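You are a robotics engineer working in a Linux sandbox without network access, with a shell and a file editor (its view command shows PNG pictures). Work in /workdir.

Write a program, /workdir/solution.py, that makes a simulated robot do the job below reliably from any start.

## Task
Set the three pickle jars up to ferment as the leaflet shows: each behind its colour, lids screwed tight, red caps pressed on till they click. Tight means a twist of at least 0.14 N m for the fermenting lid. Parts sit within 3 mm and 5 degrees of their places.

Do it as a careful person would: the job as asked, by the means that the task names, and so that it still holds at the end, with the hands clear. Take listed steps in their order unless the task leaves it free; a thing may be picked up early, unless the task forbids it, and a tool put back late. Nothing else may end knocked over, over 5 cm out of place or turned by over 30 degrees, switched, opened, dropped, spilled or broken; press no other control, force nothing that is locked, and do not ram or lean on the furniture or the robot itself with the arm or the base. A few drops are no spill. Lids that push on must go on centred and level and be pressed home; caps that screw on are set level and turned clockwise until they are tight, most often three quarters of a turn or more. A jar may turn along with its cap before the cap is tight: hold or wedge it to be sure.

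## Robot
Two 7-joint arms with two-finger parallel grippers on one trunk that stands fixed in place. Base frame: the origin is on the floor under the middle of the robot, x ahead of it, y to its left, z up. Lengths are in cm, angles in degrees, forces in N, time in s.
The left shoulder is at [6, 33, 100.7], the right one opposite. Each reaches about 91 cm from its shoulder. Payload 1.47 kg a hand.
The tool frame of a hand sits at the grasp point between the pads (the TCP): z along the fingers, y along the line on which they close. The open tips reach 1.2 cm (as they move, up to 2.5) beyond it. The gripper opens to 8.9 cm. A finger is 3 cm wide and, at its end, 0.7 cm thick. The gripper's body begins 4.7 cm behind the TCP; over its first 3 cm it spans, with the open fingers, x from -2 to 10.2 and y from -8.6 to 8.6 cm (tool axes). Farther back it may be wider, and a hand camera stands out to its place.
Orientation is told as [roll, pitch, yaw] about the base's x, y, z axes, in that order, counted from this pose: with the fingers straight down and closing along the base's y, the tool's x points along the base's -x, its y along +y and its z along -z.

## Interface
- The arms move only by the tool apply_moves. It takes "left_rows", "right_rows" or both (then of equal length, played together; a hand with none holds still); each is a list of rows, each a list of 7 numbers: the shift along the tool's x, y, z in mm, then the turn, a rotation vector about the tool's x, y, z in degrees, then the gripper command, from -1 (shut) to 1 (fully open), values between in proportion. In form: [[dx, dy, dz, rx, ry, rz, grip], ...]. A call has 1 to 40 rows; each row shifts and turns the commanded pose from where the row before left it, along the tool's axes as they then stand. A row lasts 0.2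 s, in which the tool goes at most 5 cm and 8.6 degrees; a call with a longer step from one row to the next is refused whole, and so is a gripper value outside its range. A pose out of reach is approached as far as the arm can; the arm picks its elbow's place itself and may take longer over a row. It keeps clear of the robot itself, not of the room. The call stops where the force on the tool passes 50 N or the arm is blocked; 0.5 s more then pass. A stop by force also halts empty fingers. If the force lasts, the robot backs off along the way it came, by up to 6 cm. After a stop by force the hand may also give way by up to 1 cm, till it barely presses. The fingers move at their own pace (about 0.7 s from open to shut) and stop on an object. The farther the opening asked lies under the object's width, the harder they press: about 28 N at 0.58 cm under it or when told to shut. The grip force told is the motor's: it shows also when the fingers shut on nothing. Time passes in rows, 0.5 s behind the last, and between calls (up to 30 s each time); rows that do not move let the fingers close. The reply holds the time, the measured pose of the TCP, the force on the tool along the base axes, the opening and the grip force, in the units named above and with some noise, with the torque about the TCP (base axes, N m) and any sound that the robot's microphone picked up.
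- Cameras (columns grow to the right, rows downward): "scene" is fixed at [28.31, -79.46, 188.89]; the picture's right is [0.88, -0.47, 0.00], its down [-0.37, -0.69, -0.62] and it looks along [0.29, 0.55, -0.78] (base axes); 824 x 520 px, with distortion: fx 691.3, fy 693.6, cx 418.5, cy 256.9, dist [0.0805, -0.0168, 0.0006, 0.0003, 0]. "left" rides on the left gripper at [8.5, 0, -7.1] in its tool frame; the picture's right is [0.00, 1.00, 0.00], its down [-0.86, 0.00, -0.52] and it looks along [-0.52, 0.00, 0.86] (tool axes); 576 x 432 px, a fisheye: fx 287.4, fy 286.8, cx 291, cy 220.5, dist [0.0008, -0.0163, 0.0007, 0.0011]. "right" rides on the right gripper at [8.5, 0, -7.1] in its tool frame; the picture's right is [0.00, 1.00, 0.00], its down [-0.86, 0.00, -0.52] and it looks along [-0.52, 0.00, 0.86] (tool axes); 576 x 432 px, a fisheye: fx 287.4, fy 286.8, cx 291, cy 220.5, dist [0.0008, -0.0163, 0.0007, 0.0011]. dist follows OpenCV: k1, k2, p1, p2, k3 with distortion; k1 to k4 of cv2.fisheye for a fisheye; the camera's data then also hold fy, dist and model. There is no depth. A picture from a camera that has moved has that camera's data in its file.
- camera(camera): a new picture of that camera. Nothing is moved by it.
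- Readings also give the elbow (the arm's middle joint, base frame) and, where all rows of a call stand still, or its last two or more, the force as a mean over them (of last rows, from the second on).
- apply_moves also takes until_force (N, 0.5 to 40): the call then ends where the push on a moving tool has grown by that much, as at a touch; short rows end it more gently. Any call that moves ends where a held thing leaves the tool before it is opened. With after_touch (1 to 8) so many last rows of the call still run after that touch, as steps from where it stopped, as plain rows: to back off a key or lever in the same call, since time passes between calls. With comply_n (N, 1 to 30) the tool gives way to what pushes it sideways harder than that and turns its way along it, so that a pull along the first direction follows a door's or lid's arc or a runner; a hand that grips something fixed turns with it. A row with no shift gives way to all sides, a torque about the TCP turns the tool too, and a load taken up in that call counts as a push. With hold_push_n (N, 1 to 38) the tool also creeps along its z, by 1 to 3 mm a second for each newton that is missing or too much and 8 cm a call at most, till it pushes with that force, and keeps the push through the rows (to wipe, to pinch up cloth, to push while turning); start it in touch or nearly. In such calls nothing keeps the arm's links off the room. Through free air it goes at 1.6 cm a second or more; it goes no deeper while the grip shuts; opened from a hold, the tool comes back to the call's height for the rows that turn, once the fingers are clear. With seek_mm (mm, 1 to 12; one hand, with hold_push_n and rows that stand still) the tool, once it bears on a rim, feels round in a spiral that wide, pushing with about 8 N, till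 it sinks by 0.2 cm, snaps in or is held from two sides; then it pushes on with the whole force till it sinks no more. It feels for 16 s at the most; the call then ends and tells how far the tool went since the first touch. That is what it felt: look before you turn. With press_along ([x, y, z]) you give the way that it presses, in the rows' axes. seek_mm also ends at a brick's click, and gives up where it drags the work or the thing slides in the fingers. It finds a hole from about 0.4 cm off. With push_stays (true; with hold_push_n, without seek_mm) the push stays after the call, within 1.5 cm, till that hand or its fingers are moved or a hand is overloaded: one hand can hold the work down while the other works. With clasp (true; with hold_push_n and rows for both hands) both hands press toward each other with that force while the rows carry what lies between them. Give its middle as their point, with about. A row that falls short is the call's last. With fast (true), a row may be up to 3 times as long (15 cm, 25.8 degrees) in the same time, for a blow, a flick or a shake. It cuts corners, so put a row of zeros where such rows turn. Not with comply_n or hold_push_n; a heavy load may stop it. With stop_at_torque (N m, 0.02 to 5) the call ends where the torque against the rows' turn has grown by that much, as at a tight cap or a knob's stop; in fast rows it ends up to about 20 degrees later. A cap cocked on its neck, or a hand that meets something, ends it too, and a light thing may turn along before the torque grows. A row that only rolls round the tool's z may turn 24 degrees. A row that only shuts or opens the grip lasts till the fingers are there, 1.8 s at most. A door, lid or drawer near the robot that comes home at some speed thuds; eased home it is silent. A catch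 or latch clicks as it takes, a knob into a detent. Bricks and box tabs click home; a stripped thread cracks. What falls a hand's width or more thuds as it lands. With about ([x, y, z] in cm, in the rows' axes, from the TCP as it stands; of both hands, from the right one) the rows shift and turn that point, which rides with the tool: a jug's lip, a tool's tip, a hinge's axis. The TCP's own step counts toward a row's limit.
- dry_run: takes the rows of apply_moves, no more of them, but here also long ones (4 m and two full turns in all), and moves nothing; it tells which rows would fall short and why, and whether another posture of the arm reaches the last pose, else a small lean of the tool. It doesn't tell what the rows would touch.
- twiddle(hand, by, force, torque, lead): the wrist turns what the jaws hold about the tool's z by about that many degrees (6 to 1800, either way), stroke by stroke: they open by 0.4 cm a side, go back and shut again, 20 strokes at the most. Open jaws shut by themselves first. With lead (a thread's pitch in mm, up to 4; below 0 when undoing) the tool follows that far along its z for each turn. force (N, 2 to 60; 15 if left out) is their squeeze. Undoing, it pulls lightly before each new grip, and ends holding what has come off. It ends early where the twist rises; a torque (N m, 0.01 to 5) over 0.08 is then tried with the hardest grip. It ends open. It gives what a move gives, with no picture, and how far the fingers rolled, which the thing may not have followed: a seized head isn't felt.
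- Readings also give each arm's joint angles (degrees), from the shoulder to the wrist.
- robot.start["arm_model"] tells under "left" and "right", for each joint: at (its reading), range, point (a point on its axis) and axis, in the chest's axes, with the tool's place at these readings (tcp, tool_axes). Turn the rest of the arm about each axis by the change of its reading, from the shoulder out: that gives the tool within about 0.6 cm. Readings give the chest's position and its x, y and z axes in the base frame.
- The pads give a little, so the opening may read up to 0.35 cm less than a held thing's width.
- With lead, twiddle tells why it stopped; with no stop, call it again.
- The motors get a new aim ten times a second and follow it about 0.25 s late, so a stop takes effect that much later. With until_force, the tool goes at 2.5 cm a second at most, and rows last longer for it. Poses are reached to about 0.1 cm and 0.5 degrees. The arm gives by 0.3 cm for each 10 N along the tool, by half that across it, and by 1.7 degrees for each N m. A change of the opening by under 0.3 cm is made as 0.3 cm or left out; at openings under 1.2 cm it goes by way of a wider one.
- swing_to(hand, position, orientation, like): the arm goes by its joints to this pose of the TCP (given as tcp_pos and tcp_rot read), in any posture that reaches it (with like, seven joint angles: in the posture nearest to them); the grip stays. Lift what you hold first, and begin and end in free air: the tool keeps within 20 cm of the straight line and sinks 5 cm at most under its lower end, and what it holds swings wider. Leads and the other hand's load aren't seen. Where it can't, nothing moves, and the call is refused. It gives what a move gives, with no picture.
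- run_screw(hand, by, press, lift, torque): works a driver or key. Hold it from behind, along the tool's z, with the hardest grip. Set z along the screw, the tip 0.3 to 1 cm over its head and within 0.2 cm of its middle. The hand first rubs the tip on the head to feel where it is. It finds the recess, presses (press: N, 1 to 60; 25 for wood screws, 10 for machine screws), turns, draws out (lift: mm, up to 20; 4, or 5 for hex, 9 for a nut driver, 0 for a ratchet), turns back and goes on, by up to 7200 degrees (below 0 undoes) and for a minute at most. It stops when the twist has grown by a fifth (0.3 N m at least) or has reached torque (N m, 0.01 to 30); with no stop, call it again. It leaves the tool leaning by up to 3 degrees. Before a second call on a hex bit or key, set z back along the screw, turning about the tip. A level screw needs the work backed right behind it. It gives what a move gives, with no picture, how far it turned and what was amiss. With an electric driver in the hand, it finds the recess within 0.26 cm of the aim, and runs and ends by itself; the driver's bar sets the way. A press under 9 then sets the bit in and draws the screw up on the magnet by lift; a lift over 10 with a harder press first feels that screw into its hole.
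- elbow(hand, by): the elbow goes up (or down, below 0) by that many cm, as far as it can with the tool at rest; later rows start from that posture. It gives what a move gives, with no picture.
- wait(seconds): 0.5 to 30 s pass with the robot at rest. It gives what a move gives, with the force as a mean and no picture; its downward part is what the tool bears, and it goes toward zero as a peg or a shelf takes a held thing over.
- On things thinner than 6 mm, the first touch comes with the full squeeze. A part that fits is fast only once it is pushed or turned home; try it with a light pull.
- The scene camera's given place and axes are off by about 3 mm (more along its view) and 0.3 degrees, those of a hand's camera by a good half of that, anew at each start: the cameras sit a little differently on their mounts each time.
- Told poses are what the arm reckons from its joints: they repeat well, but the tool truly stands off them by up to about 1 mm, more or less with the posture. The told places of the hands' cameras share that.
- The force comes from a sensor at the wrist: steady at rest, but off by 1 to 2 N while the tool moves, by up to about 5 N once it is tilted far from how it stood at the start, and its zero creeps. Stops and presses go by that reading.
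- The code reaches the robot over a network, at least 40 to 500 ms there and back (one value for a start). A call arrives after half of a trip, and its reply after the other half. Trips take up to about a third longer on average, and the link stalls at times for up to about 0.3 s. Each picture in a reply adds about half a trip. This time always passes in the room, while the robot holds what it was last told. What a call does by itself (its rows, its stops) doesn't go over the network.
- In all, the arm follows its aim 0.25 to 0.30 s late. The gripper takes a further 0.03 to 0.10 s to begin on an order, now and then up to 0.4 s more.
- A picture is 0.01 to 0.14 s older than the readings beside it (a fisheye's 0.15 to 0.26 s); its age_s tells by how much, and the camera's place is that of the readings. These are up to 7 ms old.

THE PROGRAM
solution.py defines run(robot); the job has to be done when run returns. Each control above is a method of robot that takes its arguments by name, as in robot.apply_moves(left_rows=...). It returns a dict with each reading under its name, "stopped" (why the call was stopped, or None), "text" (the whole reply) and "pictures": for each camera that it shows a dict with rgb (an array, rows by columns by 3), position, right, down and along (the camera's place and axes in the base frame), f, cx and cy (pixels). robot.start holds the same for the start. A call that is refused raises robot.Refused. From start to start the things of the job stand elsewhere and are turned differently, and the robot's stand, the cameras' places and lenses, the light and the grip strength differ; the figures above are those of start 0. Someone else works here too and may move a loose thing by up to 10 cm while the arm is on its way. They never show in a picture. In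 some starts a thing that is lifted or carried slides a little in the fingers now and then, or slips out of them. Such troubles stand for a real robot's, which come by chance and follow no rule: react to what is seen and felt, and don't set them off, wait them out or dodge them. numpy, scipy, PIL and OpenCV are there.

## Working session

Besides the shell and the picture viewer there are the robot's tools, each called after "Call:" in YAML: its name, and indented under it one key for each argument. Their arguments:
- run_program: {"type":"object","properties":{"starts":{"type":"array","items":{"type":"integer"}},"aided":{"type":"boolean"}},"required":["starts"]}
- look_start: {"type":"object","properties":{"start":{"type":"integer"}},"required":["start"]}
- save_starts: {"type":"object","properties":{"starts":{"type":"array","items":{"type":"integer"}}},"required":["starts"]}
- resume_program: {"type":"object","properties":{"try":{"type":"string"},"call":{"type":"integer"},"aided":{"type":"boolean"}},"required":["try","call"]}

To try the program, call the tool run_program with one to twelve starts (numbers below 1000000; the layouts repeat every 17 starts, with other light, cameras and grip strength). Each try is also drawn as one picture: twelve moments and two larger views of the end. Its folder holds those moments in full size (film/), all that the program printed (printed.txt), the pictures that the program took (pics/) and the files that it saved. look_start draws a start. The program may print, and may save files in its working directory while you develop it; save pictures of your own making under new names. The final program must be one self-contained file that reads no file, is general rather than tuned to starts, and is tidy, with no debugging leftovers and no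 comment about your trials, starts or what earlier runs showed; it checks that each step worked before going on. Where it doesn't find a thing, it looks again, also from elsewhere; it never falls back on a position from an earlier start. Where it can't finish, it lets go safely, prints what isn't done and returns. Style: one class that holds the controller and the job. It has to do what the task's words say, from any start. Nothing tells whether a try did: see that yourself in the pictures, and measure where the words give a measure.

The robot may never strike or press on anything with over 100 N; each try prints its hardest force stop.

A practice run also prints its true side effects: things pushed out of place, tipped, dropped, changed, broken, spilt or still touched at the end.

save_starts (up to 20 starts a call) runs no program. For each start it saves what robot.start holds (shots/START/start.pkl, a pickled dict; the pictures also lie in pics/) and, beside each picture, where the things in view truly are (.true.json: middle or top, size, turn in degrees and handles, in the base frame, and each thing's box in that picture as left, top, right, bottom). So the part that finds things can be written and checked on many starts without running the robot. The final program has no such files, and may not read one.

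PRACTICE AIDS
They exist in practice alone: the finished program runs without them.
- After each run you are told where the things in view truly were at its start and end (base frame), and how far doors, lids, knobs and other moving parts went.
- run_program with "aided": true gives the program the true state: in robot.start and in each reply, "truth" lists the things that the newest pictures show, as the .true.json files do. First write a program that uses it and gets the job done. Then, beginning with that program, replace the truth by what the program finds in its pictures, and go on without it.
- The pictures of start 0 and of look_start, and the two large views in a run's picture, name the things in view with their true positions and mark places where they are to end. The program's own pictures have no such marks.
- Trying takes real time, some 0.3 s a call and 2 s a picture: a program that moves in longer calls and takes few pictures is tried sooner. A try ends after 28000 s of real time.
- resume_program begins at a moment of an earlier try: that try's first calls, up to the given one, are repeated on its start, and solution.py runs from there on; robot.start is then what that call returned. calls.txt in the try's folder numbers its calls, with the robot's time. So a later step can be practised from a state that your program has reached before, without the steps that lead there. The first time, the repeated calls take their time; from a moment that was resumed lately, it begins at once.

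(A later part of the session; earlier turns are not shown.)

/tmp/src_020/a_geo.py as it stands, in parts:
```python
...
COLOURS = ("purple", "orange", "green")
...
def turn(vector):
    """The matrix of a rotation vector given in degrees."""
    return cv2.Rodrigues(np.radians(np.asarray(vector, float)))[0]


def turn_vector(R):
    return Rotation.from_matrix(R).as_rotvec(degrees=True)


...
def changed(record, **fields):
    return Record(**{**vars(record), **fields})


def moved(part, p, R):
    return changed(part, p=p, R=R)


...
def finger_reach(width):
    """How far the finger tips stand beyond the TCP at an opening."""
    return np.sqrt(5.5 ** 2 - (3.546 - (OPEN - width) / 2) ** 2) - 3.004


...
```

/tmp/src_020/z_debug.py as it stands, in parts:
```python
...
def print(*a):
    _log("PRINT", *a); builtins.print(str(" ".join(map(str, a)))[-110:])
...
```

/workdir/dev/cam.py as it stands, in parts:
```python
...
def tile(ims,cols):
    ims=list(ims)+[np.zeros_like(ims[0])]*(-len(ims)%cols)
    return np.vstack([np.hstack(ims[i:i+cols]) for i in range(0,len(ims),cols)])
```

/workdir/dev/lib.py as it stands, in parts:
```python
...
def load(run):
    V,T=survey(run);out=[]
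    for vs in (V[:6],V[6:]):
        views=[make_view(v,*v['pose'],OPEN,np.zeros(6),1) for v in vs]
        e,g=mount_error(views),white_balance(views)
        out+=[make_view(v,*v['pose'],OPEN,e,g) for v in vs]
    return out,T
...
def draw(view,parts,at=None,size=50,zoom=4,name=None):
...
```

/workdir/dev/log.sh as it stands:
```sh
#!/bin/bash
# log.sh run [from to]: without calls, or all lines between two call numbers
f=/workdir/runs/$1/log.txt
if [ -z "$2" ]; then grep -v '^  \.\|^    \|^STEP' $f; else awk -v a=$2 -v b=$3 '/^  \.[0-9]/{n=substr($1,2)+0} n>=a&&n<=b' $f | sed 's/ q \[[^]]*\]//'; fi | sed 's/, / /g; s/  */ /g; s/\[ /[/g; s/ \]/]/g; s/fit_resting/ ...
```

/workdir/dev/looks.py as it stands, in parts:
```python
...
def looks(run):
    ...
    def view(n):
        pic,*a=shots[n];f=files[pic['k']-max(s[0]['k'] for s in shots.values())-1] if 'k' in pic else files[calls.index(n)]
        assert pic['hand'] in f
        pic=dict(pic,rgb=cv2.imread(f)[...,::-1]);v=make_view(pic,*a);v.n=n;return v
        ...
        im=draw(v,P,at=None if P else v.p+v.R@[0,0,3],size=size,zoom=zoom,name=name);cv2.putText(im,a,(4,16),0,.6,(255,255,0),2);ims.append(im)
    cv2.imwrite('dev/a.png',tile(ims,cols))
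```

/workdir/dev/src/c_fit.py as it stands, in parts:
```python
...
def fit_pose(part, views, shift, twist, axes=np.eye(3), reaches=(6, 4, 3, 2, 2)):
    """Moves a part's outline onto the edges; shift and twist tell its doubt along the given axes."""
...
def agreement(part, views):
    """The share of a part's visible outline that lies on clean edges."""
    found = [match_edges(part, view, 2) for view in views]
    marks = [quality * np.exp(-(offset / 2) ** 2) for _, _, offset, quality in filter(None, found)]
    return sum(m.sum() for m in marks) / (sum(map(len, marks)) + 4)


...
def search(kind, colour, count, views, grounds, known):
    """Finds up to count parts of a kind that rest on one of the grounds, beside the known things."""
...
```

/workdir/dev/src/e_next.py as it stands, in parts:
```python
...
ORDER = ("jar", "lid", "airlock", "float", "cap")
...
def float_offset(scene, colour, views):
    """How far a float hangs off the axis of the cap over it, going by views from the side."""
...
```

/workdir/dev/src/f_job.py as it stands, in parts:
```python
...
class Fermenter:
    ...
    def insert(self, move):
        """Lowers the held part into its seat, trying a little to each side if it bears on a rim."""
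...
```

```bash
cd /workdir && W=150 dev/log.sh 025_start210 | head -44; grep -n 'Trouble' runs/025_start210/log.txt | head -3
```

```text
SCENE [4 7 9 11 13 15 19 21 24 26 28 30] {'purple': 0 'orange': 0 'green': 0} 
PICK greenjar [74.97 45.08 80.21] left lean 8 cost .9
 fr #33 greenjar [75.03 45.05 80.21] sc .68 moved [.05 -.03 -.01]
 fr #35 greenjar [75.02 45.03 80.18] sc .59 moved [-.01 -.02 -.03]
LINE_UP green
 fh #39 greenjar [65.36 8.15 84.91] sc .58 tilt .1 slid [. . .] .0
 fw #39 stand [68.01 16.21 75.8] sc .88 moved [-.01 -.01 .09]
 fh #41 greenjar [68.86 7.98 83.4] sc .58 tilt .1 slid [. . .] .0
 fw #41 stand [68.01 16.19 75.82] sc .89 moved [. -.02 .02]
 lower .46 foot [68.88 7.94 75.18]
 fw #46 greenjar [68.73 7.99 80.13] sc .68 moved [-.13 .05 .01]
PICK purplejar [75.22 35.96 80.17] left lean 8 cost .2
 fr #52 purplejar [75.27 35.85 80.16] sc .71 moved [.05 -.11 -.01]
 fr #54 purplejar [75.28 35.82 80.14] sc .62 moved [.01 -.03 -.02]
LINE_UP purple
PRINT Trouble: the jar has left the fingers
PRINT Trouble: the left hand was stopped on its way: stopped in row 4 (left hand): the held thing left the tool; the commanded pose is now the measure
SCENE [63 67 69 71 73 75 77 81 83 85 87 89 91 95 97 99 101 103 105 107 109 111 115 118 120 122 124 126 128 130 132] {'purple': 0 'orange': 0 'green': 
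SCENE [63 67 69 71 73 75 77 81 83 85 87 89 91 95 97 99 101 103 105 107 109 111 115 118 120 122 124 126 128 130 132 136 138 140 142 144 146 150 152 154
PICK orangejar [74.74 54.33 80.19] left lean 16 cost 6.1
 fr #163 orangejar [74.66 54.2 80.18] sc .73 moved [-.07 -.13 -.]
 fr #165 orangejar [74.67 54.22 80.1] sc .71 moved [.01 .02 -.09]
LINE_UP orange
 fh #169 orangejar [72.31 16.34 85.03] sc .47 tilt .5 slid [. . .] .0
 fw #169 stand [67.56 15.76 75.8] sc .10 moved [-.43 -.46 .]
PRINT Trouble: the stand is not where it was
SET_DOWN [70. 40. 75.1]
 fh #174 orangejar [70.08 40.06 84.06] sc .47 tilt .4 slid [. . .] .0
 lower .49 foot [70.21 40.11 75.19]
SCENE [183 187 189 191 193 195 197 201 204 206 208 210 212 216 218 220 222 224 226 228 230 232 236 238 240 242 244 246 248 250 252] {'purple': 0 'oran
SCENE [183 187 189 191 193 195 197 201 204 206 208 210 212 216 218 220 222 224 226 228 230 232 236 238 240 242 244 246 248 250 252 256 258 260 262 264
PICK orangejar [70.36 40.21 80.2] left lean 0 cost .0
 fr #283 orangejar [70.41 40.13 80.19] sc .65 moved [.05 -.08 -.01]
 fr #285 orangejar [70.38 40.12 80.16] sc .56 moved [-.02 -.01 -.03]
LINE_UP orange
 fh #289 orangejar [64.79 3.71 84.84] sc .59 tilt 6.0 slid [.61 . .06] 5.6
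 fw #289 stand [67.24 2.98 75.64] sc .09 moved [.24 -.32 -.]
PRINT Trouble: the stand is not where it was
SET_DOWN [60. 22. 73.94]
 fh #295 orangejar [60.01 21.94 83.01] sc .68 tilt 1.1 slid [.64 . .07] 6.6
 lower .57 foot [60.04 21.96 74.11]
SCENE [305 309 311 313 315 317 319 323 325 328 330 332 334 338 341 343 345 347 349 351 353 355 359 361 363 365 367 369 371 373 375] {'purple': 0 'oran
SCENE [305 309 311 313 315 317 319 323 325 328 330 332 334 338 341 343 345 347 349 351 353 355 359 361 363 365 367 369 371 373 375 379 381 383 385 387
PICK orangejar [60.06 22.02 79.16] right lean 24 cost 2.1
74:PRINT Trouble: the jar has left the fingers
77:PRINT Trouble: the left hand was stopped on its way: stopped in row 4 (left hand): the held thing left the tool; the commanded pose is now the measured one
188:PRINT Trouble: the stand is not where it was
```

```bash
cd /workdir && W=230 dev/log.sh 025_start204 116 124; echo; W=230 dev/log.sh 025_start210 52 62; grep -A22 'SCENE \[63' runs/025_start210/log.txt | head -22 | cut -c1-70 | sed 's/  */ /g' | tr '\n' ';'
```

```text
 .117 t288 ap l15 until=6 [75.33 39.94 83.02] [-.1 32.1 -179.6] F [.8 .4 -.5] T [-.05 .05 -.01] w 6.69 
 fr #118 orangejar [75.43 39.92 80.12] sc .69 moved [.01 -.02 -.01]
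 .119 t289 ap l1 [75.31 39.91 82.99] [-.1 32.1 -179.6] F [1.4 .0 -.8] T [-.11 .04 .03] w 5.81 
LINE_UP orange
 .120 t292 ap l27 [75.32 31.47 93.81] [-.2 32.1 178.4] F [.5 .2 -1.0] T [-.03 -.03 .0] w 4.86 in row 10 (left hand): the held thing left the tool; the commanded pose is now the measured 
PRINT Trouble: the left hand was stopped on its way: stopped in row 10 (left hand): the held thing left the tool; the commanded pose is now the measured one
 .121 t293 ap l1 [75.33 31.48 93.81] [-.3 32.1 178.5] F [.5 .8 -1.0] T [-.09 -.04 -.04] w 4.86 {'heard': 'crash'}
 .122 t300 ap l29 [60.92 55.97 103.99] [.1 10.2 -158.2] F [.3 .4 .1] T [-.05 .04 .02] w 4.86 
 .123 t301 sw l0 [61.01 56.03 104.02] [.1 10.2 -158.2] F [-.1 .1 .0] T [-.01 -.03 .02] w 4.86 
 .124 t307 ap l28 [73.84 3.6 103.74] [.2 24.9 157.0] F [-.1 .3 -.9] T [-.07 -.07 .01] w 4.86 

 .53 t131 ap l15 until=6 [75.25 35.87 82.71] [.1 7.9 -177.7] F [.2 .2 -.4] T [-.02 .02 .0] w 6.68 
 fr #54 purplejar [75.28 35.82 80.14] sc .62 moved [.01 -.03 -.02]
 .55 t132 ap l1 [75.24 35.83 82.7] [.2 7.9 -177.7] F [.3 -.1 .1] T [-.08 .07 -.01] w 5.84 
LINE_UP purple
 .56 t136 ap l14 [66.13 24.47 87.71] [-.2 8.2 177.5] F [1.2 .8 3.7] T [.19 -.07 -.03] w 5.16 
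PRINT Trouble: the jar has left the fingers
 .57 t137 ap l1 [66.13 24.45 87.71] [-.3 8.2 177.5] F [1.3 1.0 3.1] T [.22 -.11 -.03] w 5.16 
 .58 t139 ap l32 [65.85 26.11 89.85] [.6 8.3 178.6] F [.3 -.7 .1] T [-.06 -.03 -.01] w 4.88 in row 4 (left hand): the held thing left the tool; the commanded pose is now the measured o 
PRINT Trouble: the left hand was stopped on its way: stopped in row 4 (left hand): the held thing left the tool; the commanded pose is now the measured one
 .59 t146 ap l31 [61.02 55.92 104.] [-.1 9.8 -157.9] F [-.1 .2 -.2] T [-.03 -.01 -.01] w 4.88 
 .60 t147 sw l0 [61. 56. 103.98] [.0 9.8 -157.9] F [.1 .3 -.5] T [-.04 .01 -.01] w 4.88 
 .61 t152 ap l22 [63.37 17.38 104.06] [-.2 25.0 164.8] F [.1 .4 -.5] T [-.08 -.01 -.03] w 4.88 
 .62 t154 ap l1 [63.36 17.39 104.06] [-.2 25.0 164.8] F [.2 .4 -.5] T [-.09 .0 -.04] w 8.88 
SCENE [63, 67, 69, 71, 73, 75, 77, 81, 83, 85, 87, 89, 91, 95, 97, 99,; stand [67.99 16.23 75.78] 0.65 ; leaflet [ 94.78 -11.99 74.43] 0.83 ; mat [69.01 44.95 74.58] 0.72 ; mat [ 68.52 -11.94 74.58] 0.71 ; rack [ 77.03 -11.94 76.03] 0.87 ; orangejar [74.75 54.3 80.18] 0.54 True ; lid [63.02 44.78 76.44] 0.88 ; lid [62.76 53.98 76.48] 0.88 ; lid [63.27 35.57 76.42] 0.87 ; cap [ 62.12 -18.14 75.84] 0.81 ; cap [61.03 -4.44 75.81] 0.79 ; cap [ 61.04 -11.94 75.86] 0.79 ; float [ 60.63 -29.34 75.84] 0.76 ; float [ 84.02 -25.15 75.89] 0.72 ; float [ 68.54 -11.95 76.87] 0.69 ; airlock [85.88 -7.81 75.57] 0.59 L ; airlock [55.25 2.12 78.79] 0.44 ; airlock [51.93 -9.24 78.69] 0.43 ; .133 t321 ap l24 [ 61.02 56.01 104.06] [-0.1, 10.0, -157.9] F [0.0,; .134 t322 sw l0 [ 61. 56.02 104.01] [0.1, 10.0, -158.0] F [0.3, 0; .135 t327 ap r20 [ 68.88 -40.01 97.59] [0.3, 10.1, 179.9] F [-0.6, ;
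```

```bash
cd /workdir && export OMP_NUM_THREADS=1 OPENBLAS_NUM_THREADS=1 && cat > dev/pics.py <<'E'
# pics.py cols scale run n n run n ...
import sys; sys.path.insert(0,'dev')
from looks import *
ims=[]
for a in sys.argv[3:]:
    if '_' in a: view,L=looks(a);continue
    im=np.clip(view(int(a)).rgb[...,::-1],0,255).astype(np.uint8).copy();im=cv2.resize(im,None,fx=float(sys.argv[2]),fy=float(sys.argv[2]),interpolation=cv2.INTER_AREA);cv2.putText(im,a,(4,16),0,.6,(255,255,0),2);ims.append(im)
cv2.imwrite('dev/a.png',tile(ims,int(sys.argv[1])))
E
python3 dev/pics.py 3 .74 025_start204 118 126 189 2>/dev/null || true; python3 dev/pics.py 3 .74 025_start204 118 126 146 025_start210 54 63 85
```

```text
(no output)
```

View /workdir/dev/a.png

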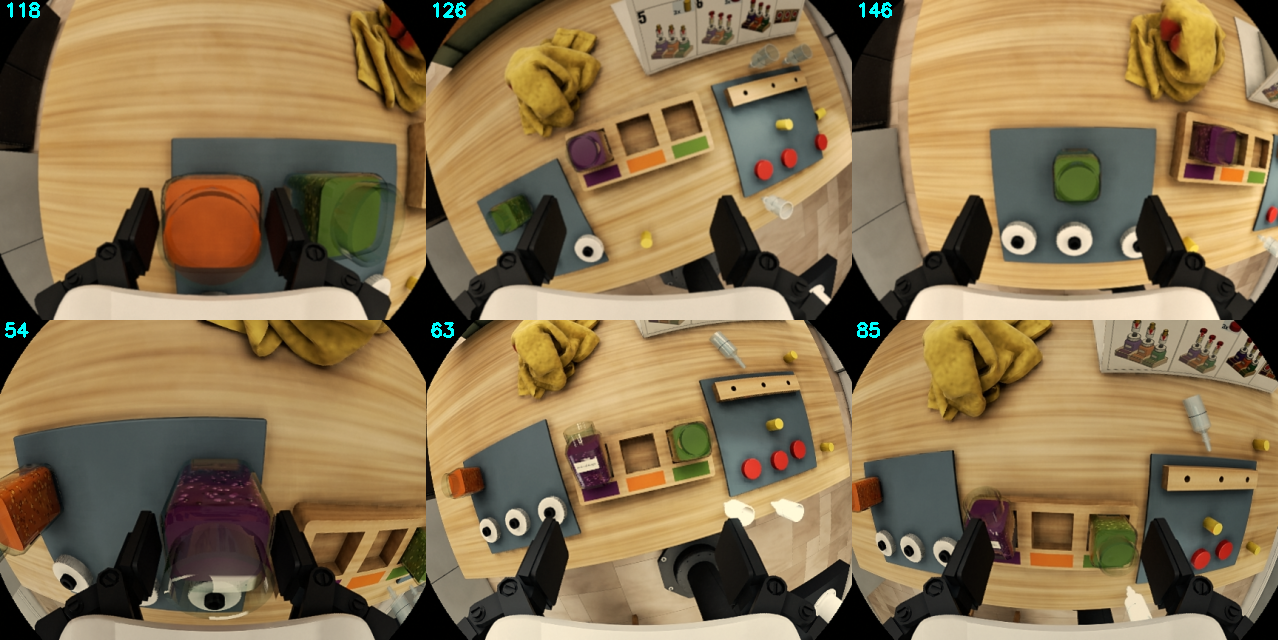

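```bash
cd /workdir && n=$(grep -n 'Trouble' runs/025_start208/log.txt | head -1 | cut -d: -f1); sed -n "$((n-9)),$((n+22))p" runs/025_start208/log.txt | sed -E 's/ q \[[^]]*\]//; s/, / /g; s/ +/ /g; s/\b0\././g' | cut -c1-170; W=120 dev/log.sh 025_start208 | grep -E 'PICK|SET_|Trouble' | head -24 | cut -c1-80
```

```text
 fit_resting #49 purplejar [76.88 18.2 80.08] sc .71 tilt .0 moved [.01 .01 .05]
 .50 t143 ap l1 [76.74 18.15 82.73] [.0 16.1 -171.1] F [-.6 .4 .4] T [-.06 -.15 .01] w 5.79 
LINE_UP purple
 .51 t146 ap l13 [65.98 5.2 87.35] [.0 16.0 179.9] F [-.5 .2 -3.0] T [-.04 -.03 -.01] w 5.91 
 .52 t148 ap l2 [66.08 5.15 87.52] [.0 16.0 179.9] F [-.8 .0 -3.3] T [-.01 -.08 .0] w 5.91 
 fit_held #53 purplejar [66.21 5.15 84.87] sc .63 tilt .0 slid [. . .] .0
 fw #53 stand [68.47 -3. 75.69] sc .88 tilt .0 moved [-.05 .03 .02]
 .54 t150 ap l7 [69.53 5.15 86.9 ] [.2 16.0 179.9] F [-6.9 1.9 8.5] T [.04 .16 -.02] w 5.91 
 .55 t151 ap l2 [69.48 5.22 88.86] [-.1 15.9 179.9] F [-1.0 .2 -3.3] T [-.05 -.12 .0] w 5.91 
PRINT Trouble: the left hand touched something on its way
 .56 t152 ap l1 [69.54 5.17 89.01] [.0 16.0 179.9] F [-.5 .1 -3.3] T [-.02 -.05 .0] w 5.91 
SET_DOWN [74. 18. 74.97]
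 .57 t156 ap l11 [73.89 17.96 86.65] [.0 16.0 179.9] F [-.6 -.2 -3.1] T [.01 -.05 .01] w 5.91 
 fit_held #58 purplejar [74.02 17.96 82.86] sc .20 tilt .0 slid [-.31 . 1.09] .0
 .59 t158 ap l6 [73.88 17.96 87.33] [.0 16.0 179.9] F [-.9 .3 -3.4] T [-.05 -.12 -.01] w 5.91 
 .60 t162 ap l20 until=2.0 [74. 17.95 84.69] [.0 16.1 180.0] F [-.4 .1 -2.4] T [-.06 -.13 .01] w 5.91 in row 15 (left hand): the force on the tool changed by as much as w
 lower 1.34 foot [74.15 17.95 75.9 ]
 .61 t163 ap l7 until=3.5 [74. 17.95 84.69] [.0 16.0 179.9] F [-.9 .2 -2.1] T [-.06 -.16 -.01] w 5.91 in row 3 (left hand): the force on the tool changed by as much as wa
 lower 1.34 foot [74.13 17.95 75.9 ]
 .62 t164 ap l1 [73.98 17.97 86.64] [.0 16.0 179.9] F [-.5 .3 -3.0] T [-.06 -.05 -.01] w 5.91 
PRINT Trouble: something is in the way at the free place
 .63 t165 ap l1 [73.97 17.96 86.66] [.0 16.0 179.9] F [-.9 .1 -3.5] T [-.02 -.12 .0] w 5.91 
SET_DOWN [76.88 18.2 75.08]
 .64 t169 ap l16 [76.73 18.17 87.8 ] [.0 16.0 -171.0] F [-.9 .0 -3.3] T [-.02 -.12 -.01] w 5.91 
 fit_held #65 purplejar [76.86 18.19 83.96] sc .19 tilt .0 slid [-.32 . 1.14] .0
 .66 t174 ap l14 [76.72 18.19 87.42] [.0 16.0 -171.0] F [-.7 .1 -3.2] T [-.01 -.1 .0] w 5.91 
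 .67 t178 ap l20 until=2.0 [76.86 18.21 84.72] [.0 16.1 -171.0] F [-.6 -.2 -2.2] T [-.04 -.13 -.01] w 5.91 in row 17 (left hand): the force on the tool changed by as much
 lower 1.20 foot [77.01 18.23 75.88]
 .68 t179 ap l7 until=3.5 [76.86 18.21 84.72] [.0 16.1 -171.0] F [-.6 -.2 -1.8] T [-.04 -.11 .0] w 5.91 in row 3 (left hand): the force on the tool changed by as much as 
 lower 1.20 foot [77.01 18.23 75.88]
 .69 t180 ap l1 [76.8 18.23 86.69] [.0 16.0 -171.0] F [-.5 -.1 -3.2] T [.0 -.06 .0] w 5.91 
PRINT Trouble: something is in the way at the free place
PICK airlock [79.51 -1.51 78.73] left lean 68 cost .2
SET_DOWN [68. -22. 74.97]
PICK purplejar [76.86 18.18 80.03] left lean 16 cost 1.6
PRINT Trouble: the left hand touched something on its way
SET_DOWN [74. 18. 74.97]
PRINT Trouble: something is in the way at the free place
SET_DOWN [76.88 18.2 75.08]
PRINT Trouble: something is in the way at the free place
SET_DOWN [76.88 18.2 75.08]
PRINT Trouble: something is in the way at the free place
SET_DOWN [76.88 18.2 75.08]
PRINT Trouble: something is in the way at the free place
SET_DOWN [76.88 18.2 75.08]
PICK purplejar [76.55 18.6 80.05] left lean 24 cost 3.0
PICK orangejar [73.45 34.68 80.22] left lean 24 cost 6.1
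PICK greenjar [75.41 27.21 80.1] left lean 32 cost 3.3
PICK lid [65.05 16.27 76.37] left lean 16 cost .8
PICK lid [62.11 34.45 76.38] left lean 8 cost .9
PICK lid [61.59 27.06 76.32] left lean 24 cost 1.8
PICK airlock [55.06 -33.16 78.8] left lean 68 cost .2
PICK airlock [85.91 -29.68 78.76] right lean 68 cost .5
PICK airlock [68.14 -22.08 79.74] right lean 8 cost .0
PICK float [62.42 -36.78 76.9] right lean 24 cost .8
PICK float [52.82 -39.63 75.98] right lean 12 cost .5
```

```bash
cd /workdir && export OMP_NUM_THREADS=1 OPENBLAS_NUM_THREADS=1 && sed -n '/  \.70 /,/SCENE/p' runs/025_start208/log.txt | grep -E 'fit_held|lower' | cut -c1-120; python3 dev/looks.py 150 1.4 3 025_start208 49 53 58
```

```text
 fit_held #72 purplejar [76.78 18.16 84.01] sc 0.18 tilt 0.2 slid [-0.31  0.    1.1 ] 0.0
 lower 1.27 foot [76.85 18.17 75.95]
 lower 1.27 foot [76.83 18.18 75.95]
 fit_held #79 purplejar [76.83 18.17 83.89] sc 0.20 tilt 0.2 slid [-0.32  0.    1.16] 0.0
 lower 1.21 foot [76.95 18.23 75.88]
 lower 1.21 foot [76.95 18.23 75.88]
 fit_held #86 purplejar [76.83 18.18 83.93] sc 0.21 tilt 0.2 slid [-0.33  0.    1.19] 0.0
 lower 1.20 foot [76.9  18.22 75.87]
```

View /workdir/dev/a.png

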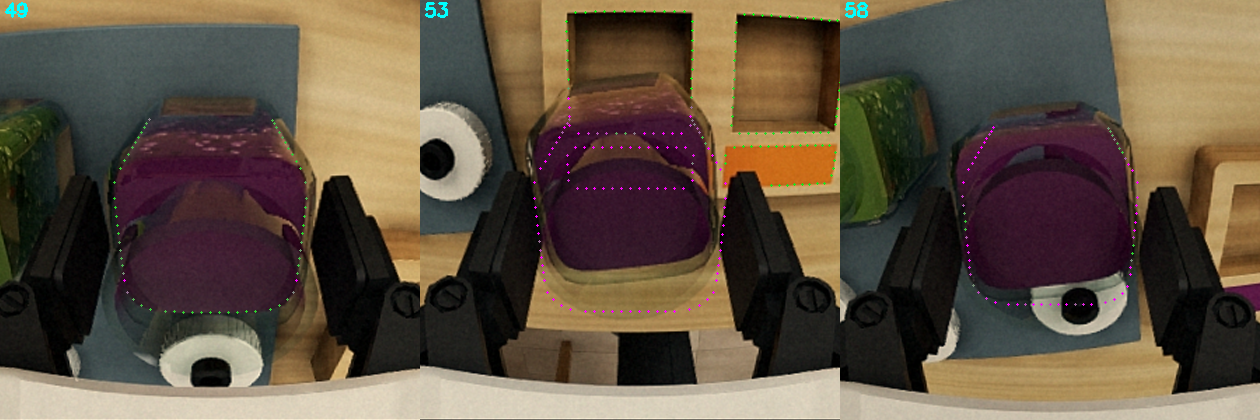

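```bash
cd /workdir && export OMP_NUM_THREADS=1 OPENBLAS_NUM_THREADS=1 && cat > /tmp/t.py <<'E'
import sys; sys.path.insert(0,'dev')
from looks import *
view,L=looks('025_start208')
for l in L:
    if l[2][-1] in (47,49,53,58,65): print(l[0],l[2],round(l[1].score,2),round(agreement(l[1],[view(l[2][-1])]),2))
E
python3 /tmp/t.py; ls runs/025_start208/pics | wc -l; grep -c camera runs/025_start208/calls.txt; ls runs/025_start208/pics | head -30 | tr '\n' ' '; python3 dev/pics.py 2 1 025_start208 53 65
```

```text
rest [47] 0.74 0.74
rest [47, 49] 0.71 0.67
held [53] 0.63 0.08
rest [53] 0.88 0.7
held [58] 0.2 0.2
held [65] 0.19 0.18
288
141
000_left.json 000_left.png 000_right.json 000_right.png 000_scene.json 000_scene.png 005_right.json 005_right.png 008_right.json 008_right.png 010_right.json 010_right.png 013_right.json 013_right.png 015_right.json 015_right.png 018_right.json 018_right.png 024_left.json 024_left.png 026_left.json 026_left.png 029_left.json 029_left.png 031_left.json 031_left.png 034_left.json 034_left.png 036_left.json 036_left.png 
```

View /workdir/dev/a.png

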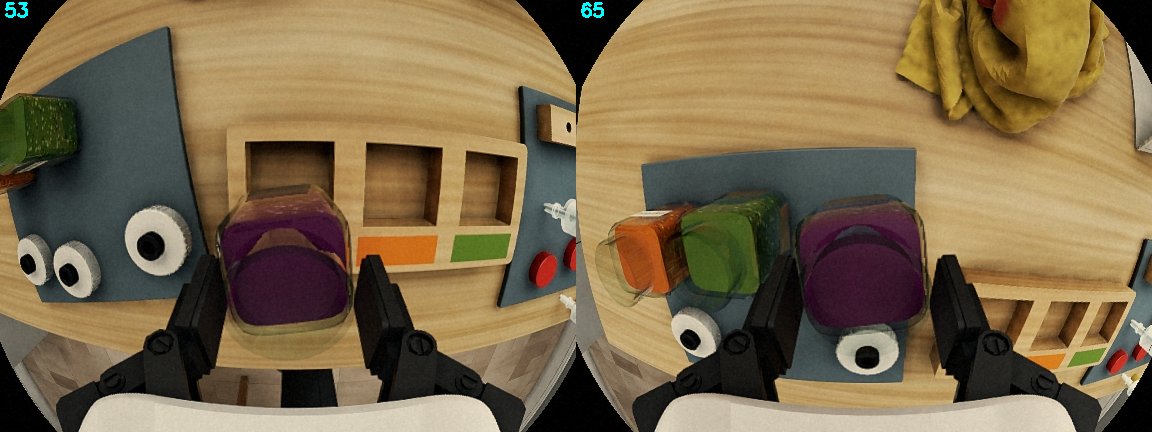

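```bash
cd /workdir && cat > dev/slips.py <<'E'
import re,glob,sys,numpy as np
for f in sorted(glob.glob('runs/0*/log.txt')):
    if f[5:8]<sys.argv[1]: continue
    pick='';n=0;said=0
    for l in open(f):
        if l.startswith('PICK'): pick=' '.join(l.split()[1:2]+l.split()[-4:-2]);n=0;said=0
        m=re.match(r'\s+\.(\d+) t(\d+) \w\w [lr](\d+).*?(\[.*?\]).* F (\[.*?\]).* w ([\d.]+)',l)
        if m: n+=1
        if m and 'left the tool' in l: print(f[5:-8],pick,'OUT call',m[1],'+%d'%n,m[4],re.search(r'row \d+',l)[0],'of',m[3])
        if 'has left the fingers' in l: print(f[5:-8],pick,'GONE +%d'%n)
        m=re.search(r'fit_held #(\d+).* sc ([\d.]+).*slid \[(.*?)\] (\S+)',l)
        if m and not said:
            s=np.linalg.norm([float(x) for x in m[3].split()])
            if s>.35: print(f[5:-8],pick,'slid %.1f'%s,m[4],'sc',m[2],'+%d'%n,*re.findall(r'ERR \[.*?\] ttilt \d+',l));said=1
E
python3 dev/slips.py 012 | sed 's/  */ /g'
```

```text
013_start12 cap lean 16 slid 0.4 -0.7 sc 0.80 +7 ERR [-0.23 -0. -0.4 ] ttilt 0
013_start13 cap lean 24 slid 0.4 -0.7 sc 0.81 +7 ERR [-0.09 -0.08 -0.39] ttilt 0
013_start13 cap lean 32 slid 0.4 -3.3 sc 0.70 +8 ERR [-0.06 0.02 -0.46] ttilt 0
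013_start4 greenjar lean 32 slid 0.6 2.8 sc 0.52 +5 ERR [ 0.02 0.01 -0.37] ttilt 2
013_start4 float lean 24 slid 0.4 1.5 sc 0.63 +6 ERR [-0.08 -0.05 -0.51] ttilt 0
013_start4 cap lean 8 slid 0.4 0.2 sc 0.83 +6 ERR [-0.24 -0.01 -0.39] ttilt 0
014_start15 airlock lean 28 slid 0.4 -2.4 sc 0.49 +8 ERR [-0.29 0.04 -0.34] ttilt 0
014_start2 orangejar lean 16 slid 0.4 0.4 sc 0.61 +6 ERR [ 0.11 -0.03 0.03] ttilt 1
014_start2 float lean 34 slid 0.5 -6.0 sc 0.55 +8 ERR [-0.17 -0.13 -0.22] ttilt 0
014_start7 greenjar lean 0 slid 0.5 1.0 sc 0.65 +5 ERR [-0.04 -0.14 0.05] ttilt 0
014_start8 airlock lean 126 slid 0.4 -0.2 sc 0.68 +8 ERR [-0.03 -0.07 -0.44] ttilt 90
014_start9 airlock lean 28 slid 0.5 -2.5 sc 0.47 +6 ERR [-0.26 -0.26 -0.42] ttilt 0
015_start1 cap lean 8 slid 1.0 -0.0 sc 0.84 +8 ERR [0.03 0.06 0.04] ttilt 3
015_start7 airlock lean 92 slid 0.4 -2.8 sc 0.73 +7 ERR [-0.08 0.08 0.16] ttilt 90
016_start104 airlock lean 68 OUT call 36 +6 [55.5 16.1 85.5] row 21 of 21
016_start108 float lean 44 slid 0.7 -0.0 sc 0.35 +9 ERR [ 0.01 0.05 -0.51] ttilt 0
016_start110 cap lean 8 OUT call 431 +9 [61.86 -4.7 83.99] row 7 of 31
016_start115 orangejar lean 16 slid 0.5 0.0 sc 0.65 +5 ERR [-0.08 -0.05 -0.01] ttilt 2
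020_start115 cap lean 32 OUT call 447 +7 [ 63.31 -16.38 85.65] row 9 of 28
020_start115 cap lean 24 OUT call 490 +6 [ 63.66 -13.15 84.81] row 6 of 24
020_start128 purplejar lean 16 slid 0.5 1.9 sc 0.62 +5 ERR [ 0.07 -0.02 0.02] ttilt 2
025_start204 orangejar lean 32 OUT call 120 +5 [75.32 31.47 93.81] row 10 of 27
025_start205 float lean 24 slid 0.4 3.6 sc 0.69 +5
025_start206 float lean 34 slid 0.4 7.3 sc 0.47 +9
025_start208 purplejar lean 16 slid 1.1 0.0 sc 0.20 +10
025_start209 cap lean 32 slid 0.4 -5.9 sc 0.79 +7
025_start210 purplejar lean 8 GONE +5
025_start210 purplejar lean 8 OUT call 58 +7 [65.85 26.11 89.85] row 4 of 32
025_start210 orangejar lean 0 slid 0.6 5.6 sc 0.59 +6
025_start210 orangejar lean 24 slid 0.9 7.5 sc 0.54 +9
025_start212 float lean 34 slid 0.4 -7.6 sc 0.50 +9
```

```bash
cd /workdir && export OMP_NUM_THREADS=1 OPENBLAS_NUM_THREADS=1 && cat > dev/t13.py <<'E'
# float offsets of every inspection round
import sys,re; sys.path.insert(0,'dev')
from looks import *
from collections import Counter
for run in [os.path.basename(r) for a in sys.argv[1:] for r in sorted(glob.glob('runs/'+a+'*'))]:
    view,L=looks(run);st=sorted(glob.glob(f'runs/{run}/state*.pkl'),key=lambda f:int(re.findall(r'\d+',f)[-1]))[-1];sc=pickle.load(open(st,'rb'))['scene']
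    C=Counter(l[2][-1] for l in L if l[1].kind=='cap' and len(l[2])==1 and l[0]=='rest');ns=[n for n in C if C[n]>=3]
    O=[[float_offset(sc,c,vs)[:2]*10 for c in COLOURS] for vs in ([view(a),view(b)] for a,b in zip(ns[::2],ns[1::2]))]
    if O: print(run[9:],' | '.join(' '.join(f"({o[k][0]:.1f},{o[k][1]:.1f})" for i,o in enumerate(O) if i==0 or np.linalg.norm(O[i-1][k])>2.4) for k in range(3)))
E
python3 dev/t13.py 025
cat > dev/t14.py <<'E'
# true scores of the fits of held parts
import sys,re; sys.path.insert(0,'dev')
from looks import *
from multiprocessing import Pool
def one(run):
    view,L=looks(run);out=[]
    for l in L:
        if l[0]=='held':
            v=view(l[2][-1]);f=fit_pose(l[1],[v],(.04,.04,.15),(0,0,0),v.axes.T,(5,3,2,2));out.append((l[1].kind,round(float(f.score),2),run[4:],l[2][-1]))
    return out
R=sum(Pool(2).map(one,[os.path.basename(r) for a in sys.argv[1:] for r in sorted(glob.glob('runs/'+a+'*'))]),[])
for k in ORDER:
    S=sorted(r[1:] for r in R if r[0]==k);print(k,len(S),np.percentile([s[0] for s in S],[5,25,50]),*[f"{a}:{b[5:]}#{c}" for a,b,c in S[:11]])
E
python3 dev/t14.py 016 020 025
```

```text
205 (-0.9,-0.4) | (-1.9,-2.1) (-1.5,-2.3) (-1.5,-2.4) (-1.3,-2.4) (-1.2,-2.5) (-1.3,-2.5) (-1.3,-2.5) (-1.2,-2.4) (-1.1,-2.6) (-0.0,3.2) (0.1,3.1) | (-1.0,0.4)
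206 (0.4,1.0) | (0.0,0.6) | (-1.0,0.6)
207 (-0.9,-0.7) | (-0.8,-0.5) | (-0.2,0.1)
208 (-2.0,-0.7) | (1.7,0.7) | (-2.3,0.7)
209 (-0.7,1.0) | (-0.7,-0.1) | (-2.1,-0.9)
211 (-0.1,-0.2) | (-1.0,1.4) | (0.3,-0.7)
212 (-2.0,0.0) | (1.1,0.7) | (0.2,1.6)
213 (-0.5,0.3) | (-1.4,2.3) (-2.2,2.4) (-2.5,2.6) (-2.4,2.5) (-2.7,2.1) (2.2,-1.0) (2.3,-0.7) | (0.5,-2.5) (0.3,-2.3) (0.4,-2.4) (0.2,-1.8)
214 (-0.1,0.1) | (-1.0,0.6) | (0.9,-0.6)
215 (-0.1,0.3) | (-0.4,1.1) | (1.1,-0.0)
jar 216 [0.47 0.56 0.6 ] 0.12:208#53 0.18:208#72 0.19:208#65 0.2:208#58 0.21:208#79 0.22:208#86 0.32:128#40 0.45:211#80 0.45:4#100 0.45:4#102 0.46:204#234
lid 194 [0.67 0.72 0.75] 0.61:104#239 0.62:121#185 0.63:114#173 0.64:211#103 0.64:4#121 0.65:118#106 0.65:205#158 0.66:119#171 0.66:211#156 0.66:4#173 0.67:114#229
airlock 202 [0.51 0.58 0.62] 0.04:120#42 0.46:211#270 0.48:108#330 0.49:107#271 0.49:108#309 0.49:211#268 0.49:213#273 0.5:213#275 0.5:213#300 0.51:108#328 0.51:208#471
float 182 [0.51 0.64 0.7 ] 0.25:104#466 0.36:108#430 0.45:206#400 0.48:117#375 0.48:213#387 0.5:212#422 0.51:108#432 0.51:115#378 0.51:126#431 0.51:205#391 0.52:117#377
cap 174 [0.65 0.71 0.75] 0.58:133#460 0.63:207#471 0.63:208#614 0.64:115#577 0.64:133#458 0.64:206#514 0.64:4#486 0.65:102#437 0.65:104#532 0.65:206#439 0.66:107#464
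```

```bash
cd /workdir && export OMP_NUM_THREADS=1 OPENBLAS_NUM_THREADS=1 && cat > /tmp/t.py <<'E'
import sys; sys.path.insert(0,'dev')
from looks import *
ims=[]
for run,ns in (('025_start208',(53,58,65)),('020_start128',(40,)),('020_start120',(42,)),('016_start104',(466,))):
  view,L=looks(run)
  for l in L:
    if l[0]=='held' and l[2][-1] in ns:
        v=view(l[2][-1]);held=l[3];up=v.R[2];axes=np.array([np.cross(Y,up),Y,up]).T
        w=changed(v,pos=(v.pos-v.p)@v.R,axes=v.axes@v.R,p=0*Z,R=np.eye(3));pads=(finger_reach(v.width)-1.5)*Z
        T=[fit_pose(moved(held,pads+turn(pi*Y)@(held.p-pads-s*up),turn(pi*Y)@held.R),[w],(.4,.3,.5),(4,4,2),axes,(8,5,3,2,2)) for s in (0,.7,1.4,2.1,2.8) for pi in (0,-8,8)]
        b=max(T,key=lambda t:t.score);print(run,l[2],round(b.score,2),(b.p-held.p)@axes,turn_vector(b.R@held.R.T)@axes,np.array([t.score for t in T]))
        ims.append(draw(w,[b],size=130,zoom=1.2))
cv2.imwrite('dev/a.png',tile(ims,4))
E
python3 /tmp/t.py
```

```text
025_start208 [53] 0.61 [-0.81 -0.34 -1.65] [-1.38  2.16  5.55] [0.21 0.21 0.19 0.27 0.21 0.3  0.28 0.19 0.61 0.48 0.17 0.61 0.36 0.43 0.26]
025_start208 [58] 0.57 [-0.11 -0.3  -1.74] [-1.37 -3.34  5.67] [0.16 0.24 0.17 0.25 0.25 0.23 0.25 0.28 0.54 0.57 0.2  0.53 0.35 0.37 0.15]
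025_start208 [65] 0.65 [-0.05 -0.29 -1.75] [-1.2  -4.1   5.69] [0.18 0.14 0.17 0.25 0.24 0.22 0.42 0.19 0.59 0.65 0.22 0.57 0.59 0.43 0.2 ]
020_start128 [40] 0.65 [-0.28 -0.04 -0.36] [-0.32  2.12 -0.21] [0.65 0.29 0.63 0.65 0.38 0.64 0.63 0.36 0.64 0.27 0.1  0.27 0.26 0.09 0.25]
020_start120 [42] 0.24 [-0.73  1.3  -0.05] [-2.69 12.23 -7.3 ] [0.07 0.04 0.07 0.05 0.1  0.04 0.12 0.15 0.11 0.11 0.17 0.24 0.19 0.17 0.2 ]
016_start104 [466] 0.39 [-0.25  0.33  0.12] [ 4.96  1.93 -0.01] [0.39 0.28 0.32 0.36 0.3  0.32 0.32 0.25 0.23 0.26 0.23 0.09 0.17 0.23 0.08]
```

View /workdir/dev/a.png

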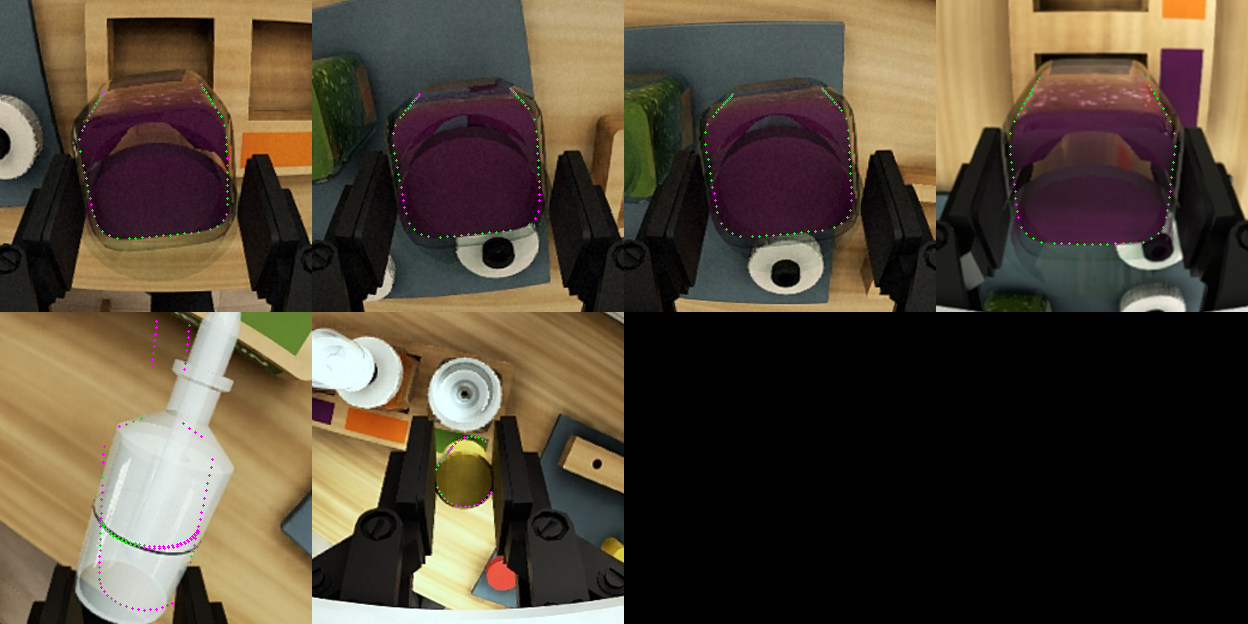

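```bash
cd /workdir; ls; wc -l dev/src/*; cat dev/build.py; cat dev/src/a_geo.py
```

```text
dev
pics
runs
shots
solution.py
start0
  102 dev/src/a_geo.py
  145 dev/src/b_vis.py
  385 dev/src/c_fit.py
  200 dev/src/d_plan.py
  233 dev/src/e_next.py
  545 dev/src/f_job.py
  107 dev/src/z_debug.py
 1717 total
import glob,sys,zlib,base64
fs=sorted(glob.glob('/workdir/dev/src/[a-z]_*.py'))
if 'final' in sys.argv: fs=[f for f in fs if 'z_debug' not in f]
s=''.join(open(f).read() for f in fs)
if 'final' not in sys.argv:
    for a in sys.argv[1:]: s+='\n'+(f"RESUME={base64.b64encode(zlib.compress(open(a,'rb').read()))}" if a.endswith('.pkl') else a)+'\n'
compile(s,'s','exec');open('/workdir/solution.py','w').write(s);print(len(s.splitlines()),'lines')
"""Sets three pickle jars up to ferment: jars into the stand, then lids, airlocks, floats and caps.

Lengths are in cm, angles in degrees, forces in N. A pose is a position p with a matrix R whose
columns are the frame's axes. A part's frame sits in the middle of its foot with z along its axis.
"""
from functools import lru_cache
from itertools import permutations, product
from types import SimpleNamespace as Record

import cv2
import numpy as np
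from scipy.spatial.transform import Rotation

X, Y, Z = np.eye(3)
TOOL_DOWN = np.diag([-1.0, 1.0, -1.0])
OPEN = 8.89
CAMERA = np.array([8.5, 0.0, -7.1])

# Half width and height of each kind of part.
RADIUS = {"jar": 2.9, "lid": 2.9, "airlock": 1.7, "float": 1.1, "cap": 2.0}
HEIGHT = {"jar": 10.0, "lid": 2.7, "airlock": 9.4, "float": 3.6, "cap": 1.5, "stand": 3.4, "rack": 2.0,
          "mat": 1.0, "leaflet": 0.0}
ROUND = ("lid", "airlock", "float", "cap")
COLOURS = ("purple", "orange", "green")
POCKET_PITCH, POCKET_BACK = 8.2, 1.22


# ---------------------------------------------------------------- geometry

def unit(v):
    return v / (np.linalg.norm(v, axis=-1, keepdims=True) + 1e-12)


def turn(vector):
    """The matrix of a rotation vector given in degrees."""
    return cv2.Rodrigues(np.radians(np.asarray(vector, float)))[0]


def turn_vector(R):
    return Rotation.from_matrix(R).as_rotvec(degrees=True)


def heading(v):
    return np.degrees(np.arctan2(v[1], v[0]))


def wrap(angle, period=360.0):
    return (angle + period / 2) % period - period / 2


def angle_between(a, b):
    return np.degrees(np.arccos(np.clip(unit(a) @ unit(b), -1, 1)))


def aim(azimuth, tilt):
    """Tool axes with the fingers tilted from straight down toward an azimuth, the camera on top."""
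    return turn(azimuth * Z) @ turn(-tilt * Y) @ np.diag([1.0, -1.0, -1.0])


def middle(part):
    return part.p + part.R[:, 2] * HEIGHT[part.kind] / 2


def changed(record, **fields):
    return Record(**{**vars(record), **fields})


def moved(part, p, R):
    return changed(part, p=p, R=R)


def is_lying(part):
    return abs(part.R[2, 2]) < 0.5


def finger_reach(width):
    """How far the finger tips stand beyond the TCP at an opening."""
    return np.sqrt(5.5 ** 2 - (3.546 - (OPEN - width) / 2) ** 2) - 3.004


def box_points(xs, ys, zs, step=np.inf):
    """Points on the faces of a box, at most one step apart."""
    axes = [np.linspace(a, b, 2 + int(abs(b - a) / step)) for a, b in (xs, ys, zs)]
    grid = np.stack(np.meshgrid(*axes, indexing="ij"), -1)
    inner = np.zeros(grid.shape[:3], bool)
    inner[1:-1, 1:-1, 1:-1] = True
    return grid[~inner]


def finger_pieces(width, step=np.inf):
    """Convex pieces of both fingers as points in the tool frame."""
    h, t = width / 2, finger_reach(width)
    knuckle = np.array([0, 5.05 + 0.41 * width, -3.55 - 0.25 * width - 0.0115 * width ** 2])
    pivot, bend = np.array([0, h + 1.05, t - 4.5]), np.array([0, h + 2.3, t - 5.9])
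    joint = box_points((-1.35, 1.35), (-0.55, 0.55), (-0.55, 0.55), step)
    pieces = [box_points((-1.5, 1.5), (h, h + 0.7), (t - 3.8, t - 0.25), step),
              box_points((-1.25, 1.25), (h, h + 0.7), (t - 0.25, t), step),
              box_points((-0.8, 0.8), (h + 0.2, h + 1.25), (t - 4.5, t - 0.85), step),
              np.vstack([joint + p for p in np.linspace(pivot, bend, 3)]),
              np.vstack([joint * [0.5, 1, 1] + p for p in np.linspace(bend, knuckle - 0.55 * Y, 3)])]
    return pieces + [piece * [1, -1, 1] for piece in pieces]
```

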